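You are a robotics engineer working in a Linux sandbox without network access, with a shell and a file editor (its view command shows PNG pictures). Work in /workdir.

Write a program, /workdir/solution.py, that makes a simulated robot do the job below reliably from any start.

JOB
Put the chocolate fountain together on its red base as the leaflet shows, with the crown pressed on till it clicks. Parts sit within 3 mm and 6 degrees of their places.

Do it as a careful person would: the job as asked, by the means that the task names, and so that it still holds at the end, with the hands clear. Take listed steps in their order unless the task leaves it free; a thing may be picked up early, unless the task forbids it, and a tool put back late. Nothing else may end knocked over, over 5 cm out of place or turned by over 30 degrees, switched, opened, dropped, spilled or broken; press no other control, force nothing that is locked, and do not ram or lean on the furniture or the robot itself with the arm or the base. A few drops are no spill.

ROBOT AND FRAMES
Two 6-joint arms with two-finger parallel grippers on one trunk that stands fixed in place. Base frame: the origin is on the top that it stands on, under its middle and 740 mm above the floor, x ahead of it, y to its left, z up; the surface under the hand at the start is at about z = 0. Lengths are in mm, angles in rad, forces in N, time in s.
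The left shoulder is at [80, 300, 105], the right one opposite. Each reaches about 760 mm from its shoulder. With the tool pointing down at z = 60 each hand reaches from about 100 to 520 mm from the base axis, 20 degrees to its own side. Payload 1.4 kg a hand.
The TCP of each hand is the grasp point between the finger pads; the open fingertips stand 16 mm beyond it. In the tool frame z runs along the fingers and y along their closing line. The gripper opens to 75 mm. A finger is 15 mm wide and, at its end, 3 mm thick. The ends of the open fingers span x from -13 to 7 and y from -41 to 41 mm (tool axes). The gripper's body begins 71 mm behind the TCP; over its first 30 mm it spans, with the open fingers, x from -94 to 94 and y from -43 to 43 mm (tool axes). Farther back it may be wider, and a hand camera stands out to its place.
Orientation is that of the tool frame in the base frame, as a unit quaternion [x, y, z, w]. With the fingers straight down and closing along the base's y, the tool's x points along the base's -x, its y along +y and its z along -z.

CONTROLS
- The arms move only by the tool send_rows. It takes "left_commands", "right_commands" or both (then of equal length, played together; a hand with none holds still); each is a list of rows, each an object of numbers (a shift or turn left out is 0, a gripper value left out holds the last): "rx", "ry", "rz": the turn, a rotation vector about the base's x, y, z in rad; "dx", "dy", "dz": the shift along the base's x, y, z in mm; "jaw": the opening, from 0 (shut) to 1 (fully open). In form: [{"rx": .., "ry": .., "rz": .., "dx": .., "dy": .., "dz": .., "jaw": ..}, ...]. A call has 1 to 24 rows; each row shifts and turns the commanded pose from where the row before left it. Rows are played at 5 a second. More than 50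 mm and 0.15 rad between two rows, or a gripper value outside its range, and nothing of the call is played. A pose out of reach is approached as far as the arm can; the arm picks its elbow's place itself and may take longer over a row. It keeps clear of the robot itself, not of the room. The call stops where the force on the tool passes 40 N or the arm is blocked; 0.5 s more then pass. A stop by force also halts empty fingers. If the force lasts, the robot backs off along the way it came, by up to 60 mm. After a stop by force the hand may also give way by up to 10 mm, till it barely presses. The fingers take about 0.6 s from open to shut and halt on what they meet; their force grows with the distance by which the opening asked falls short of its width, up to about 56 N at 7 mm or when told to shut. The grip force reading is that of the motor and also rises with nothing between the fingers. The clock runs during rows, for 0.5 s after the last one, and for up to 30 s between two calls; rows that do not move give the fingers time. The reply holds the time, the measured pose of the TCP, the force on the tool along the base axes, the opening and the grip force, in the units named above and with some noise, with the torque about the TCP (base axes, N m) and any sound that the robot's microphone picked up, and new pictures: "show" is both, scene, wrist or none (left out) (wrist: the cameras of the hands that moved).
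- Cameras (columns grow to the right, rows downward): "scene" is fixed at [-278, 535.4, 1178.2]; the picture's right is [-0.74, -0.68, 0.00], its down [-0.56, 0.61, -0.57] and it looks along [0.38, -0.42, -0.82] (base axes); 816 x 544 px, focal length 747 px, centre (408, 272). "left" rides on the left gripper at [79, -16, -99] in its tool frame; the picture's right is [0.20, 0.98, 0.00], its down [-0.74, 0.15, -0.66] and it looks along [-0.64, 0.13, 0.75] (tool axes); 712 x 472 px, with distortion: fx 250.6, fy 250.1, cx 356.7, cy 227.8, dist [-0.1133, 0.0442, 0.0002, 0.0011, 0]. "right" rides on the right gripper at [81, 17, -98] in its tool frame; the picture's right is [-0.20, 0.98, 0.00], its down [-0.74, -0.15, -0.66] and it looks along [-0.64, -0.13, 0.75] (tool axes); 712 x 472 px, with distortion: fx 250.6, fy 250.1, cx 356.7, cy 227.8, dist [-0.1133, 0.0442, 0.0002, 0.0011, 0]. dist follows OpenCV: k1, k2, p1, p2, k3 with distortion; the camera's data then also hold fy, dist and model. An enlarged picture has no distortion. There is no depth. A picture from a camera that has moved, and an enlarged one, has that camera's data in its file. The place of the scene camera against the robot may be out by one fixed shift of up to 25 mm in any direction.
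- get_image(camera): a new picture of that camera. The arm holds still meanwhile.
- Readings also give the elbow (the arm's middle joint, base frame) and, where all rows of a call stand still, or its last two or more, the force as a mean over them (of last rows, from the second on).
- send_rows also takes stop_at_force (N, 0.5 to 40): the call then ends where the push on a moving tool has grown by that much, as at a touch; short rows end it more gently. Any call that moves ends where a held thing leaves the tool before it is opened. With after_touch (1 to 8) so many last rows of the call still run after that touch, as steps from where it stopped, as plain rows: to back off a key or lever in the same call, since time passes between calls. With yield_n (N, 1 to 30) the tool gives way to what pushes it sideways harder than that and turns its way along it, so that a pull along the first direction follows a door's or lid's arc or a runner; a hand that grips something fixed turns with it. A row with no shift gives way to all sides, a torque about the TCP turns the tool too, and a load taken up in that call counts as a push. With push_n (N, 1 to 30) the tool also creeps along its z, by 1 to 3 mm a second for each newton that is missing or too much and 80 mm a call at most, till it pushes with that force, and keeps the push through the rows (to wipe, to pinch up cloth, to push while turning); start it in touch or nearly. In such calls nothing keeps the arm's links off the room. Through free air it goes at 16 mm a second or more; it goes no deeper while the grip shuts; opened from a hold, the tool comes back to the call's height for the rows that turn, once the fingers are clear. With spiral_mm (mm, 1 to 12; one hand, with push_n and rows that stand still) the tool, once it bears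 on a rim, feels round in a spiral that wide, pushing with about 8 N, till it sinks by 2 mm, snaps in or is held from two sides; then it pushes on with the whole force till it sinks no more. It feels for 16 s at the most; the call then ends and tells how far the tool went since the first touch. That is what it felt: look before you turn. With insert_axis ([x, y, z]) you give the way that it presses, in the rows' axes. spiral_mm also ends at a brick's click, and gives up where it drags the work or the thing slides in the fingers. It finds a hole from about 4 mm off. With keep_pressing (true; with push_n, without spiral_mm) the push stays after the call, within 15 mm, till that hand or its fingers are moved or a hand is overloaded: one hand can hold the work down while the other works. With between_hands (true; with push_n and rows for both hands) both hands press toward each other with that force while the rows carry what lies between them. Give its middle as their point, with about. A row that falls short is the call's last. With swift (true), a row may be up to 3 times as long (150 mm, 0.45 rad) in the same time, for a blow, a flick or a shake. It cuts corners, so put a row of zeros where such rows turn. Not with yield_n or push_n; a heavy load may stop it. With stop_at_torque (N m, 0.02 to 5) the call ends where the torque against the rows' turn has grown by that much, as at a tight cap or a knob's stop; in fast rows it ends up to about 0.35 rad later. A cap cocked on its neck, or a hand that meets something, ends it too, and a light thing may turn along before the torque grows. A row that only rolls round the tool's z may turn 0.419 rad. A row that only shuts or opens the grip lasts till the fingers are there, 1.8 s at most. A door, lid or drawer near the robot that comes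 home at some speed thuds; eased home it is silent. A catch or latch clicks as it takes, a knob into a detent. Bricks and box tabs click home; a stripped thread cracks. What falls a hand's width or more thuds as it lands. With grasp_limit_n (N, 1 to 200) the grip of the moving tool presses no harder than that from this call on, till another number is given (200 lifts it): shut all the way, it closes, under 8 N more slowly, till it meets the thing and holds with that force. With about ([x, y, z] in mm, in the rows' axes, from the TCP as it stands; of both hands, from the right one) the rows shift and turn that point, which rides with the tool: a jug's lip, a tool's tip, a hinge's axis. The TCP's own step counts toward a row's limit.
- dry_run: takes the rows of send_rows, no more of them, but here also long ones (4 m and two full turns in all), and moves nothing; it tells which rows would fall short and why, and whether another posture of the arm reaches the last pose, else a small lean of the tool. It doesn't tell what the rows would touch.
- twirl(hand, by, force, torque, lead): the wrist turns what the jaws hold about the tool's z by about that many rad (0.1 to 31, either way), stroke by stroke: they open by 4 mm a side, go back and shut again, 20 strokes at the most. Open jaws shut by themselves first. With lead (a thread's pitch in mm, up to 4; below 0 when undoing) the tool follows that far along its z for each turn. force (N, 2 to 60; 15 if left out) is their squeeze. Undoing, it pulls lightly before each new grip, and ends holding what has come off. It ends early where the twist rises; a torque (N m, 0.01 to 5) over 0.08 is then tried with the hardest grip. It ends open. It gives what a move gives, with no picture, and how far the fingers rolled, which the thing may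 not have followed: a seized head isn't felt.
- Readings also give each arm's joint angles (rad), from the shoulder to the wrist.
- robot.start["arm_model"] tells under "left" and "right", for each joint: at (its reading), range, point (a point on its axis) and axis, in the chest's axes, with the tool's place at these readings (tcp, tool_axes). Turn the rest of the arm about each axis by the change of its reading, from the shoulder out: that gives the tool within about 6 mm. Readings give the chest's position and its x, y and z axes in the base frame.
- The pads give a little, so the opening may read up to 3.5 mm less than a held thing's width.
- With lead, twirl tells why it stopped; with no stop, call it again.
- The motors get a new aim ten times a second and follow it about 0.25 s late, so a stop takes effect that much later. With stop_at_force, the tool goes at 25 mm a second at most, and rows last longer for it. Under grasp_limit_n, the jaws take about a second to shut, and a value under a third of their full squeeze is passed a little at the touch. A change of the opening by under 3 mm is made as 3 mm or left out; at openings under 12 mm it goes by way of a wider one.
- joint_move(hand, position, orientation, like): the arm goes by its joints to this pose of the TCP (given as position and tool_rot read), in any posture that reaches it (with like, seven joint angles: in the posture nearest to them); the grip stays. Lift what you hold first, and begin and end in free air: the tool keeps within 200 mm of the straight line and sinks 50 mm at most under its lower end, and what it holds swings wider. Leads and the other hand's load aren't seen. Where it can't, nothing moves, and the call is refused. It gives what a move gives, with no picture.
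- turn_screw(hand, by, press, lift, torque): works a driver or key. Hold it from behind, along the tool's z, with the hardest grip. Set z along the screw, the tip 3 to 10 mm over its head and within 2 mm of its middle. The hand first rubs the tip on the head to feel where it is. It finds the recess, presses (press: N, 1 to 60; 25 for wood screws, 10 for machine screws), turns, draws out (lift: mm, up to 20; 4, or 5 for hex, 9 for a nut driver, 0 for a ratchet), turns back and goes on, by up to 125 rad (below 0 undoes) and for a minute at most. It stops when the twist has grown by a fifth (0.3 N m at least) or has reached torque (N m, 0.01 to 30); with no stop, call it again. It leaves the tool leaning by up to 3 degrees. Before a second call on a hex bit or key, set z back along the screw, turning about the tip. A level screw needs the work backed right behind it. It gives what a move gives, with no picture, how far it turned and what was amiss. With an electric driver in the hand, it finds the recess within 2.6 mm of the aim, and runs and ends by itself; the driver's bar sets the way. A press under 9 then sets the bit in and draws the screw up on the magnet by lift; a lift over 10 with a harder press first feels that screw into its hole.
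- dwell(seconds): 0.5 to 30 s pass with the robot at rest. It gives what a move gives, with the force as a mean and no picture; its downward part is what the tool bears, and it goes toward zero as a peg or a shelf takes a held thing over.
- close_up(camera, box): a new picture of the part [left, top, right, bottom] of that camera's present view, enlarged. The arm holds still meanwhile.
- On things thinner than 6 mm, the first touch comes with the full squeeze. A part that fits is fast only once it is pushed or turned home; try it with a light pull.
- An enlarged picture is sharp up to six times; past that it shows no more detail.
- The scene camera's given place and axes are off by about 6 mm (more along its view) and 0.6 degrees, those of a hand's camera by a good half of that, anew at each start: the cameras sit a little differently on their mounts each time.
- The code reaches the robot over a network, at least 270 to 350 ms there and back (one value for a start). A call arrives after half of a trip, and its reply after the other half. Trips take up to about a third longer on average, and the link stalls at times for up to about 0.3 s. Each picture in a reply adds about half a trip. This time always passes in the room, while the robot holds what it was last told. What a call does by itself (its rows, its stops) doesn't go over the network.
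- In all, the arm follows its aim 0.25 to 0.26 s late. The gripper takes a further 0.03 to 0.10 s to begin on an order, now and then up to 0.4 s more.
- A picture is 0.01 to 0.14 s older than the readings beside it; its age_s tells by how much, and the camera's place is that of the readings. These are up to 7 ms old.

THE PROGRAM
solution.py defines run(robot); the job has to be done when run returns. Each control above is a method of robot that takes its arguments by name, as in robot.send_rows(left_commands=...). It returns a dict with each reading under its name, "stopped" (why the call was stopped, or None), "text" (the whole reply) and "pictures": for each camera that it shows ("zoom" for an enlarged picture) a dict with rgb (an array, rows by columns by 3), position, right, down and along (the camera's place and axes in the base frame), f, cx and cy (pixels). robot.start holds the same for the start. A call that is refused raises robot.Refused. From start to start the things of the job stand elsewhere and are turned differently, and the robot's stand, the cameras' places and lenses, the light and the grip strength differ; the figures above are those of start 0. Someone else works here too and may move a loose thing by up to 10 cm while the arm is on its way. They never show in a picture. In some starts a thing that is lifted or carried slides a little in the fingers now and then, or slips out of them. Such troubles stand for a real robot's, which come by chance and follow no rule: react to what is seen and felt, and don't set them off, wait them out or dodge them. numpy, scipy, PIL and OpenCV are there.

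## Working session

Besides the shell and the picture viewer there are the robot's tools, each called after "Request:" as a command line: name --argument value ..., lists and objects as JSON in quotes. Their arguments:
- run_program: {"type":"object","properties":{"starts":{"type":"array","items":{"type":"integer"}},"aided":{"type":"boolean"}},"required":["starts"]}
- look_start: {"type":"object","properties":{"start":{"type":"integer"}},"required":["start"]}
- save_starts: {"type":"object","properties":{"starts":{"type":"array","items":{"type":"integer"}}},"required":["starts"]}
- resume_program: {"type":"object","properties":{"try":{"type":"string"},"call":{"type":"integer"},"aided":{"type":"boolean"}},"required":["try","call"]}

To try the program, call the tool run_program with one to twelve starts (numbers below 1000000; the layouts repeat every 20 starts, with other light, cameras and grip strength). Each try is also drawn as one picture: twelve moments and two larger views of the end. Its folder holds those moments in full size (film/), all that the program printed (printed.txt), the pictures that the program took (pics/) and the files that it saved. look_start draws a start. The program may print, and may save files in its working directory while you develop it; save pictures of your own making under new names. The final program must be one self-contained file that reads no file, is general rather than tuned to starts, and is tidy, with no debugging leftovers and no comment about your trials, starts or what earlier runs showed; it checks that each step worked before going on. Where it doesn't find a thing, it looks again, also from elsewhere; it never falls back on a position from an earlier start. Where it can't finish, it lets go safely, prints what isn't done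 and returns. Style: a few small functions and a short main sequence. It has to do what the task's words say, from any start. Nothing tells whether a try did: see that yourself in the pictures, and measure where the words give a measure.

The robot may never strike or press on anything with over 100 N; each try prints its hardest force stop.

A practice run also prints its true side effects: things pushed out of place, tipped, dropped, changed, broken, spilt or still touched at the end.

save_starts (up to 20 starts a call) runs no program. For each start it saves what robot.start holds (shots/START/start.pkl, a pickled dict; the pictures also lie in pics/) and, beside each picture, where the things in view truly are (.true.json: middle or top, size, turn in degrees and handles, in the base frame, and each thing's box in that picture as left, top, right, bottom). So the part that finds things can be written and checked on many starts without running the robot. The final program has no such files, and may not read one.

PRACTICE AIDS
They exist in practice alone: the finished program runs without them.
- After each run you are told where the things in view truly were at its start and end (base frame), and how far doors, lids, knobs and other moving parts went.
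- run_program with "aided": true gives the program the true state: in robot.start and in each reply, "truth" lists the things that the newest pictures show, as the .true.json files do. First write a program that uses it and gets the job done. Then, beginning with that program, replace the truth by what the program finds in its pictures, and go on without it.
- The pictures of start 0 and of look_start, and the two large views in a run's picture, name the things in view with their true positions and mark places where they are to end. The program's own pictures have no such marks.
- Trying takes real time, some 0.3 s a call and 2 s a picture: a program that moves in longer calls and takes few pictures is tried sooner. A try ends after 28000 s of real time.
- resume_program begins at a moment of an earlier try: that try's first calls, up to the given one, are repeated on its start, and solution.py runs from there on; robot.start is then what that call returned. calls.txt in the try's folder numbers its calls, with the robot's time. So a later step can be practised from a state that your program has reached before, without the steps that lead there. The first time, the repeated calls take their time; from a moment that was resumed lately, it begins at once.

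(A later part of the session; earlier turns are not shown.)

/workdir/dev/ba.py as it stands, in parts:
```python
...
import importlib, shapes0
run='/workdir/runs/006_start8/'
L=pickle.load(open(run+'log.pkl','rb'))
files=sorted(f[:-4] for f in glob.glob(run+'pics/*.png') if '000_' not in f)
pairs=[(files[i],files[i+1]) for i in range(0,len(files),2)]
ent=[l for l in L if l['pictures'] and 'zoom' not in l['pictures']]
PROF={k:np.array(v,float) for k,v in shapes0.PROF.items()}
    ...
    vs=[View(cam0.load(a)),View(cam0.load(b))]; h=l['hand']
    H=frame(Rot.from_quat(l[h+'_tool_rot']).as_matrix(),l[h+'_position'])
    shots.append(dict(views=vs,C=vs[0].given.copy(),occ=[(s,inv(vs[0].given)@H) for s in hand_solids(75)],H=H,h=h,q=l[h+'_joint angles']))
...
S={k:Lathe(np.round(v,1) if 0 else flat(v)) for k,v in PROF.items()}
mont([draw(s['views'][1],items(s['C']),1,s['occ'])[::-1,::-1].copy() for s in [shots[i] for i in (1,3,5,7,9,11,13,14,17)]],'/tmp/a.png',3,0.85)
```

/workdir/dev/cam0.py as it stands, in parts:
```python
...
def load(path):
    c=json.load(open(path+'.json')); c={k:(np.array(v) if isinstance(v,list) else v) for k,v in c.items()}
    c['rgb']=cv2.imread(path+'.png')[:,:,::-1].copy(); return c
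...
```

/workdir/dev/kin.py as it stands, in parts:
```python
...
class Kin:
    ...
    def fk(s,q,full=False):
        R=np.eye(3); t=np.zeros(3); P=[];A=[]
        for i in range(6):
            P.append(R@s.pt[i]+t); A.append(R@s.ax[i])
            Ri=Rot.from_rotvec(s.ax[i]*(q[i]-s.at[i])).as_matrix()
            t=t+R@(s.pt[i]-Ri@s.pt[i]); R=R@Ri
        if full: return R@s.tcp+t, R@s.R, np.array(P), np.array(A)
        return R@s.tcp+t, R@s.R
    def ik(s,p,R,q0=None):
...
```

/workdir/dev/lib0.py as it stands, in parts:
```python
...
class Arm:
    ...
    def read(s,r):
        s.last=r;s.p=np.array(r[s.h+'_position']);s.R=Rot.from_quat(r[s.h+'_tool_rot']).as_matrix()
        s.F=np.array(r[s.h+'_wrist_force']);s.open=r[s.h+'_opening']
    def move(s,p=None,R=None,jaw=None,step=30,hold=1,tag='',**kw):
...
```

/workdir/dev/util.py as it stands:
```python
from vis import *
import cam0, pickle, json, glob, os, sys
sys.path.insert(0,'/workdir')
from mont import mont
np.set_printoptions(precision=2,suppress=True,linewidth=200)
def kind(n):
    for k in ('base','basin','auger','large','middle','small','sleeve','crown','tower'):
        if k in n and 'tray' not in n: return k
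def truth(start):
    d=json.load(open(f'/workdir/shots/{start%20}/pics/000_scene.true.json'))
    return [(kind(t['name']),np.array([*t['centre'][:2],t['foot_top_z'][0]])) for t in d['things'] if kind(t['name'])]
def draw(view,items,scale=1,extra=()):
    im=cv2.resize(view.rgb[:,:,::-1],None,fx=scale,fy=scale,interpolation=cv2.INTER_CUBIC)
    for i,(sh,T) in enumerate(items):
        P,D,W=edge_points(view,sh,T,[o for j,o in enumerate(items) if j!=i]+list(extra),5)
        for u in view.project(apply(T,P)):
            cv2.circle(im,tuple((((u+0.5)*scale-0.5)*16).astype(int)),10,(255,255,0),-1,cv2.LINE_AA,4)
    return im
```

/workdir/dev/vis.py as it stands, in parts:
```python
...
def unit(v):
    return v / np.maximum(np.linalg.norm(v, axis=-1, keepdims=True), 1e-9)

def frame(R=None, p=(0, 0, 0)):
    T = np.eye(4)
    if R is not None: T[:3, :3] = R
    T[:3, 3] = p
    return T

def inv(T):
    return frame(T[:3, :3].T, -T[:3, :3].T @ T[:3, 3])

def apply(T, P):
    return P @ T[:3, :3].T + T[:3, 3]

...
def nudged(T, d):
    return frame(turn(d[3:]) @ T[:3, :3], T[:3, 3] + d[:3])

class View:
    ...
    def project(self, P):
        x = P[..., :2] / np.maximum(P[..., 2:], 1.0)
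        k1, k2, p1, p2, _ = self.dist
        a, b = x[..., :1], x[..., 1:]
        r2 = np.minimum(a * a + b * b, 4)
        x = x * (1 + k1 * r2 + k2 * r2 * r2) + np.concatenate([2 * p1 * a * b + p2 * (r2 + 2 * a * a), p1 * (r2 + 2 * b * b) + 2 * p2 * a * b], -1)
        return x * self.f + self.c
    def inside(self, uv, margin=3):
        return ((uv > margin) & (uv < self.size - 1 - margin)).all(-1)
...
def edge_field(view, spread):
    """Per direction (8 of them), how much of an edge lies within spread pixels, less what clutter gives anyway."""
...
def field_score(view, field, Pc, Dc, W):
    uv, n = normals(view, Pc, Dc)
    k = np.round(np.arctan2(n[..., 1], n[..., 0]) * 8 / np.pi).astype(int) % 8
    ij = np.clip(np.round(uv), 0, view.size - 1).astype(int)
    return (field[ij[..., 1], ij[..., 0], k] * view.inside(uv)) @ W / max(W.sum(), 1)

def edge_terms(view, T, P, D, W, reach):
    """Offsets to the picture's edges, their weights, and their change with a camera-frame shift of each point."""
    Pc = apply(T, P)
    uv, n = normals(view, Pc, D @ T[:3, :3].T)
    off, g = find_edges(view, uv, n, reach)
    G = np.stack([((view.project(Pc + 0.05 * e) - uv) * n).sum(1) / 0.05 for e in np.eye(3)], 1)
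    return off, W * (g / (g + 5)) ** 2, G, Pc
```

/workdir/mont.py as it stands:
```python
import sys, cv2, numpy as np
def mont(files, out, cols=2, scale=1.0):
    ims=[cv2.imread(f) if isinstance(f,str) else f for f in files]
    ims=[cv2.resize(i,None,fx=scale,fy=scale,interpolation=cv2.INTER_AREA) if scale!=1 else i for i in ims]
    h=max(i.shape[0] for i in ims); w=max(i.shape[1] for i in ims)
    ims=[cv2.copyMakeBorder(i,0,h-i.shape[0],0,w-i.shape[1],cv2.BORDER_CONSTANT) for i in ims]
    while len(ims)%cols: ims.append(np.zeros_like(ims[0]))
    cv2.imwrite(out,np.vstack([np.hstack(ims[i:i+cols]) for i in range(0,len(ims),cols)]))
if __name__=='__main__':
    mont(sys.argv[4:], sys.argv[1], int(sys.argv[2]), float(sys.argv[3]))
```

```bash
cd /workdir/dev; python3 - <<'EOF'
from util import *
from kin import Kin
st=pickle.load(open('../shots/8/start.pkl','rb'))
K={h:Kin(st['arm_model'][h]) for h in ('left','right')}
for run in ('003_start8',):
    L=pickle.load(open(f'../runs/{run}/log.pkl','rb')); prev={}
    for l in L:
        if 'hand' not in l: continue
        h=l['hand']; q=np.array(l[h+'_joint angles'])[[0,1,3,4,5,6]]; qc,e=K[h].ik(l['cp'],l['cR'],q)
        if h in prev: print(h[0],'dcmd',np.round(1000*(qc-prev[h][0])).astype(int),'dq',np.round(1000*(q-prev[h][1])).astype(int),'lag',np.round(1000*(qc-q)).astype(int))
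        prev[h]=qc,q
EOF
cat > fing.py <<'EOF'
from util import *
from scipy.optimize import least_squares
# finger-local: x, y (outwards from pad), z
V0=np.array([[7,1,16],[7,3,15],[7,5.5,2],[7,24,-48],[7,24,-62],  [6,0,16],[-4,0,16],[-19,0,1],[-40,0,-20],[-57,0,-36],[7,0,-55]],float)
E=[(1,2),(2,3),(5,6),(6,7),(7,8),(8,9),(0,1)]
shots=[]
def add(key,pic,H,op):
    v=View(pic); shots.append((key,v,inv(H)@v.given,op))
for i in range(20):
    s=pickle.load(open(f'../shots/{i}/start.pkl','rb'))
    for h in ('left','right'):
        if h=='right' and i not in (2,5,7,8,13,17,18,15): continue
        add((i,h),s['pictures'][h],frame(Rot.from_quat(s[h+'_tool_rot']).as_matrix(),s[h+'_position']),s[h+'_opening'])
run='/workdir/runs/006_start8/'; L=pickle.load(open(run+'log.pkl','rb'))
files=sorted(f[:-4] for f in glob.glob(run+'pics/*.png') if '000_' not in f); ent=[l for l in L if l['pictures'] and 'zoom' not in l['pictures']]
for k in range(8):
    l=ent[k]; h=l['hand']; H=frame(Rot.from_quat(l[h+'_tool_rot']).as_matrix(),l[h+'_position'])
    for f in files[2*k:2*k+2]: add((8,h),cam0.load(f),H,l[h+'_opening'])
keys=sorted({s[0] for s in shots}); M={k:np.zeros(6) for k in keys}; V=V0.copy()
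def pts(V,op,n=None):
    P=[];D=[];I=[]
    for s in (-1,1):
        for a,b in E:
            m=max(2,int(np.linalg.norm(V0[a]-V0[b])/1.5)); t=(np.arange(m)+.5)/m
            P.append((V[a]+t[:,None]*(V[b]-V[a]))*[1,s,1]+[0,s*op/2,0]); D.append(np.tile(unit((V[b]-V[a])*[1,s,1]),(m,1))); I.append(np.column_stack([a+0*t,b+0*t,t,s+0*t]))
    return map(np.concatenate,(P,D,I))
rng=np.random.default_rng(0)
for k in keys:
    ss=[s for s in shots if s[0]==k and s[1].dist[0]!=0]; sg=3.0
    for spread in (3,2,1):
        d=rng.normal(size=(1500,3))*sg; sc=0
        for _,v,C,op in ss:
            P,D,I=pts(V,op); T=inv(nudged(C,M[k])); sc=sc+field_score(v,edge_field(v,spread),apply(T,P[None]-d[:,None]),np.broadcast_to(D@T[:3,:3].T,(1500,)+D.shape),np.ones(len(P)))
        M[k][:3]+=d[sc.argmax()]; sg/=2.5
n=6*len(keys)+V.size
for it,reach in enumerate([4,4,3,3,3,2,2,2,2,2,2,2]):
    A=np.zeros((n,n));B=np.zeros(n);res=[]
    for k,v,C,op in shots:
        Cn=nudged(C,M[k]); P,D,I=pts(V,op); T=inv(Cn); rr=reach*(1.7 if v.dist[0]==0 else 1)
        o,w,G,Pc=edge_terms(v,T,P,D,v.inside(v.project(apply(T,P)))*1.0,rr); w=w/(1+(o/(0.35*rr))**2)**2
        Gw=G@Cn[:3,:3].T; J=np.zeros((len(P),n)); m=6*keys.index(k); J[:,m:m+3]=-Gw; J[:,m+3:m+6]=-np.cross(P-Cn[:3,3],Gw); r=np.arange(len(P))
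        for j,c in ((I[:,0],1-I[:,2]),(I[:,1],I[:,2])):
            for ax in range(3): J[r,6*len(keys)+3*j.astype(int)+ax]+=Gw[:,ax]*c*(I[:,3] if ax==1 else 1)
        A+=J.T@(J*w[:,None]);B+=J.T@(w*o);res.append((w*o*o).sum()/w.sum())
    pw=np.r_[np.tile([1/4]*3+[1/0.005**2]*3,len(keys)),np.ones(V.size)*(0.1 if it>1 else 1e3)]; 
    o=6*len(keys); pw[o+3*5+2]=pw[o+3*6+2]=pw[o+2]=100; pw[o+3*1+2]=1; pw[o+3*0]=pw[o+3]=pw[o+6]=pw[o+9]=3
    for j in (7,8,9): pw[o+3*j+2]=100
    cur=np.r_[np.concatenate([M[k] for k in keys]),(V-V0).ravel()]
    x=np.linalg.solve(A+np.diag(pw),B-pw*cur)
    for i,k in enumerate(keys): M[k]+=x[6*i:6*i+6]
    V+=x[o:].reshape(-1,3)
print(np.sqrt(np.mean(res))); print(V)
for h in ('left','right'):
    m=np.array([M[k] for k in keys if k[1]==h]); print(h,m.mean(0)[:3],m.std(0)[:3],np.degrees(m.mean(0)[3:]),np.degrees(m.std(0)[3:]),M[(8,h)][:3],np.degrees(M[(8,h)][3:]))
ims=[]
for k,v,C,op in (shots[-15],shots[-5]):
    im=(255*(v.rgb[:,:,::-1]/255.)**0.55).astype(np.uint8); P,D,I=pts(V,op)
    for u in v.project(apply(inv(nudged(C,M[k])),P)): cv2.circle(im,tuple((u*16).astype(int)),12,(0,0,255),-1,cv2.LINE_AA,4)
    ims.append(im)
mont(ims,'/tmp/a.png',2)
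EOF
python3 fing.py
```

```text
r dcmd [ 211 -200  101  143 -174 -264] dq [ 213 -206  102  117 -169 -262] lag [ -6   0   6  12 -14 -17]
r dcmd [ 303 -202  393 -400   86  210] dq [ 292 -196  385 -365   56  183] lag [  5  -6  14 -24  17  10]
r dcmd [ 232  237  265 -516  139  141] dq [ 240  225  276 -524  148  147] lag [ -3   6   3 -16   7   3]
l dcmd [ 358 -201  101  151 -188 -288] dq [ 363 -204  106  120 -181 -283] lag [-10   3  -3  14 -16 -22]
l dcmd [ 308 -245  531 -499   86  218] dq [ 307 -240  526 -470   64  194] lag [ -9  -1   2 -15   6   2]
l dcmd [-1059   -53    10   216   326   393] dq [-1073   -55    12   212   318   385] lag [  4   0   0 -11  14  10]
r dcmd [0 0 0 0 0 0] dq [ 0  0  2 -5  0  2] lag [ -3   6   1 -11   7   1]
r dcmd [0 0 0 0 0 0] dq [0 0 0 0 0 0] lag [ -3   6   1 -11   7   1]
r dcmd [0 0 0 0 0 0] dq [0 0 0 0 0 0] lag [ -3   6   1 -11   7   1]
r dcmd [-3  4 -2 -2 -2 -2] dq [0 6 0 0 0 0] lag [ -6   4  -1 -13   5   0]
r dcmd [-3  4 -2 -2 -2 -2] dq [-3  5 -2 -2 -2 -2] lag [ -6   2  -1 -12   5   0]
r dcmd [-3  4 -2 -2 -2 -2] dq [-5  5  0 -3  0  0] lag [ -3   1  -3 -11   4  -2]
r dcmd [-3  4 -2 -2 -2 -2] dq [-2  2 -3 -2  0  0] lag [ -4   3  -2 -11   2  -4]
r dcmd [ 3 -4  2  2  2  2] dq [0 0 0 0 0 0] lag [-1 -1  0 -9  4 -2]
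r dcmd [ 3 -4  2  2  2  2] dq [ 0 -4  0  0  0  0] lag [ 2 -1  2 -7  5  0]
r dcmd [ 3 -4  2  2  2  2] dq [ 5 -1  0  0  0  0] lag [-1 -3  4 -6  7  2]
r dcmd [ 3 -4  2  2  2  2] dq [ 2 -6  1  0  2  2] lag [ 0 -1  5 -4  7  1]
r dcmd [ 8  5 -3 -3  6  6] dq [5 0 2 0 0 1] lag [ 3  4  0 -7 13  6]
r dcmd [ 8  5 -3 -2  5  6] dq [11  7 -3  0  7  7] lag [ 0  2  0 -9 11  5]
r dcmd [ 8  5 -3 -2  5  5] dq [8 4 0 0 5 4] lag [ -1   3  -3 -12  12   6]
r dcmd [-8 -5  3  2 -5 -5] dq [-8  0  0  0 -1  0] lag [ 0 -2  0 -9  7  1]
r dcmd [-8 -5  3  2 -5 -6] dq [-6 -4  0  0  0  0] lag [-2 -3  3 -7  2 -5]
r dcmd [-8 -5  3  2 -6 -6] dq [-8 -7  5  0 -2  0] lag [ -2  -1   1  -4  -2 -10]
r dcmd [ 0 -1 -7  8  0  0] dq [-2  0 -4  0  0  0] lag [  0  -2  -3   4  -2 -10]
r dcmd [ 0 -1 -7  8  0  0] dq [ 0 -1 -5  0  0 -2] lag [ 0 -2 -5 13 -2 -8]
r dcmd [ 0 -1 -7  8  0  0] dq [  2   0 -10   9   0   0] lag [-2 -3 -3 12 -2 -8]
r dcmd [ 0 -1 -8  8  0  0] dq [ 1 -4 -6  9  0  0] lag [-3  0 -4 12 -2 -8]
r dcmd [ 0  1  7 -8  0  0] dq [-1  0  0  0  0  0] lag [-2  1  3  3 -2 -8]
r dcmd [ 0  1  7 -8  0  0] dq [-4  0 13  0  0  0] lag [ 2  2 -2 -5 -2 -8]
r dcmd [ 0  1  7 -8  0  0] dq [ 2  0  5 -2  0  0] lag [  0   3   0 -12  -2  -8]
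r dcmd [ 0  1  7 -9  0  0] dq [  0   0   7 -11   0   0] lag [ 0  4  1 -9 -2 -8]
0.2328692666658773
[[  6.42   8.45  15.99]
 [  6.21   3.39  13.23]
 [  6.66   7.37 -10.93]
 [  6.61  23.11 -48.37]
 [  7.    24.   -62.  ]
 [  6.01   0.04  16.04]
 [ -4.69   0.02  16.04]
 [-18.16   0.12   1.01]
 [-37.22   1.46 -20.  ]
 [-51.88   2.45 -36.  ]
 [  7.     0.   -55.  ]]
left [ 0.94  0.94 -0.56] [3.02 2.32 2.86] [-0.17  0.03  0.  ] [0.23 0.16 0.17] [3.39 2.38 0.84] [-0.24  0.22  0.32]
right [ 0.41  0.12 -0.82] [3.21 2.02 5.86] [-0.13 -0.03  0.05] [0.15 0.09 0.13] [  6.8    3.58 -10.14] [ 0.   -0.16  0.12]
```

View /tmp/a.png

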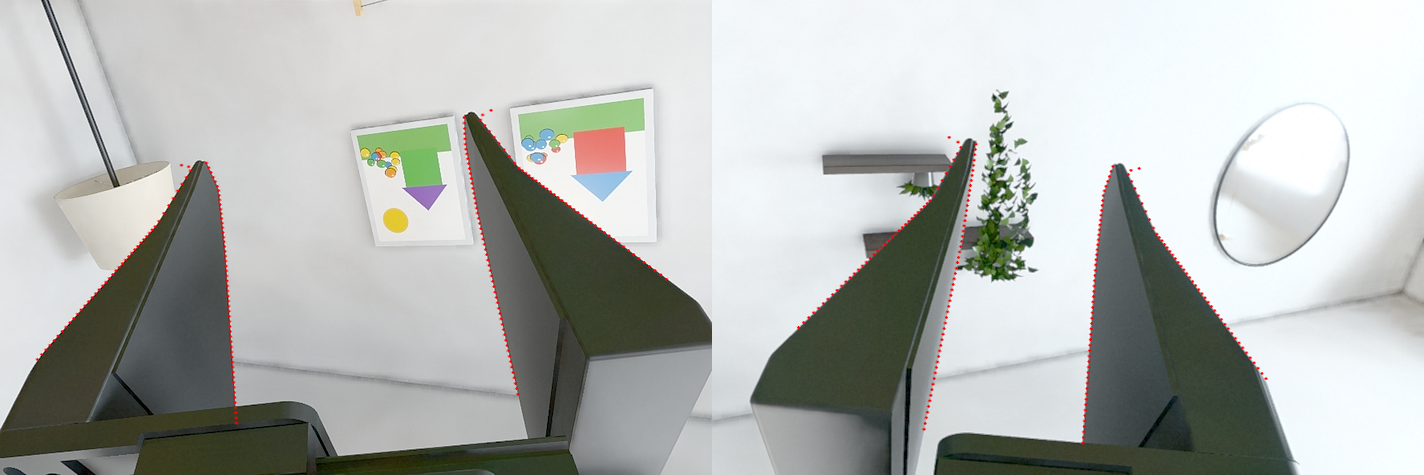

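```bash
cd /workdir/dev; python3 - <<'EOF'
from util import *
from kin import Kin
st=pickle.load(open('../shots/8/start.pkl','rb'))
K={h:Kin(st['arm_model'][h]) for h in ('left','right')}
X=[];Y=[]
for run in ('003_start8','005_start8','006_start8'):
    for l in pickle.load(open(f'../runs/{run}/log.pkl','rb')):
        if 'hand' not in l: continue
        h=l['hand']; q=np.array(l[h+'_joint angles'])[[0,1,3,4,5,6]]; qc,e=K[h].ik(l['cp'],l['cR'],q)
        if e>0.5: continue
        p,R,P,A=K[h].fk(q,True); tau=np.cross(A,p-P)@l[h+'_wrist_force']+A@l[h+'_moment']
        X.append(qc-q);Y.append(tau)
X=np.array(X);Y=np.array(Y)
print(len(X)); print('K',(X*Y).sum(0)/(X*X).sum(0),[np.corrcoef(X[:,j],Y[:,j])[0,1].round(2) for j in range(6)]); print('lag p90',np.percentile(np.abs(X),[50,90],axis=0)*1000, Y.std(0))
EOF
```

```text
87
K [  -1931.85   11809.57 -106231.63   12638.86    3276.99   -1071.23] [np.float64(-0.05), np.float64(0.12), np.float64(-0.57), np.float64(0.36), np.float64(0.24), np.float64(-0.32)]
lag p90 [[ 3.08  3.21  3.39 12.72  7.24  8.36]
 [ 7.42  6.55  8.14 19.27 14.37 15.57]] [214.51 432.05 948.87 562.84 124.51  35.59]
```

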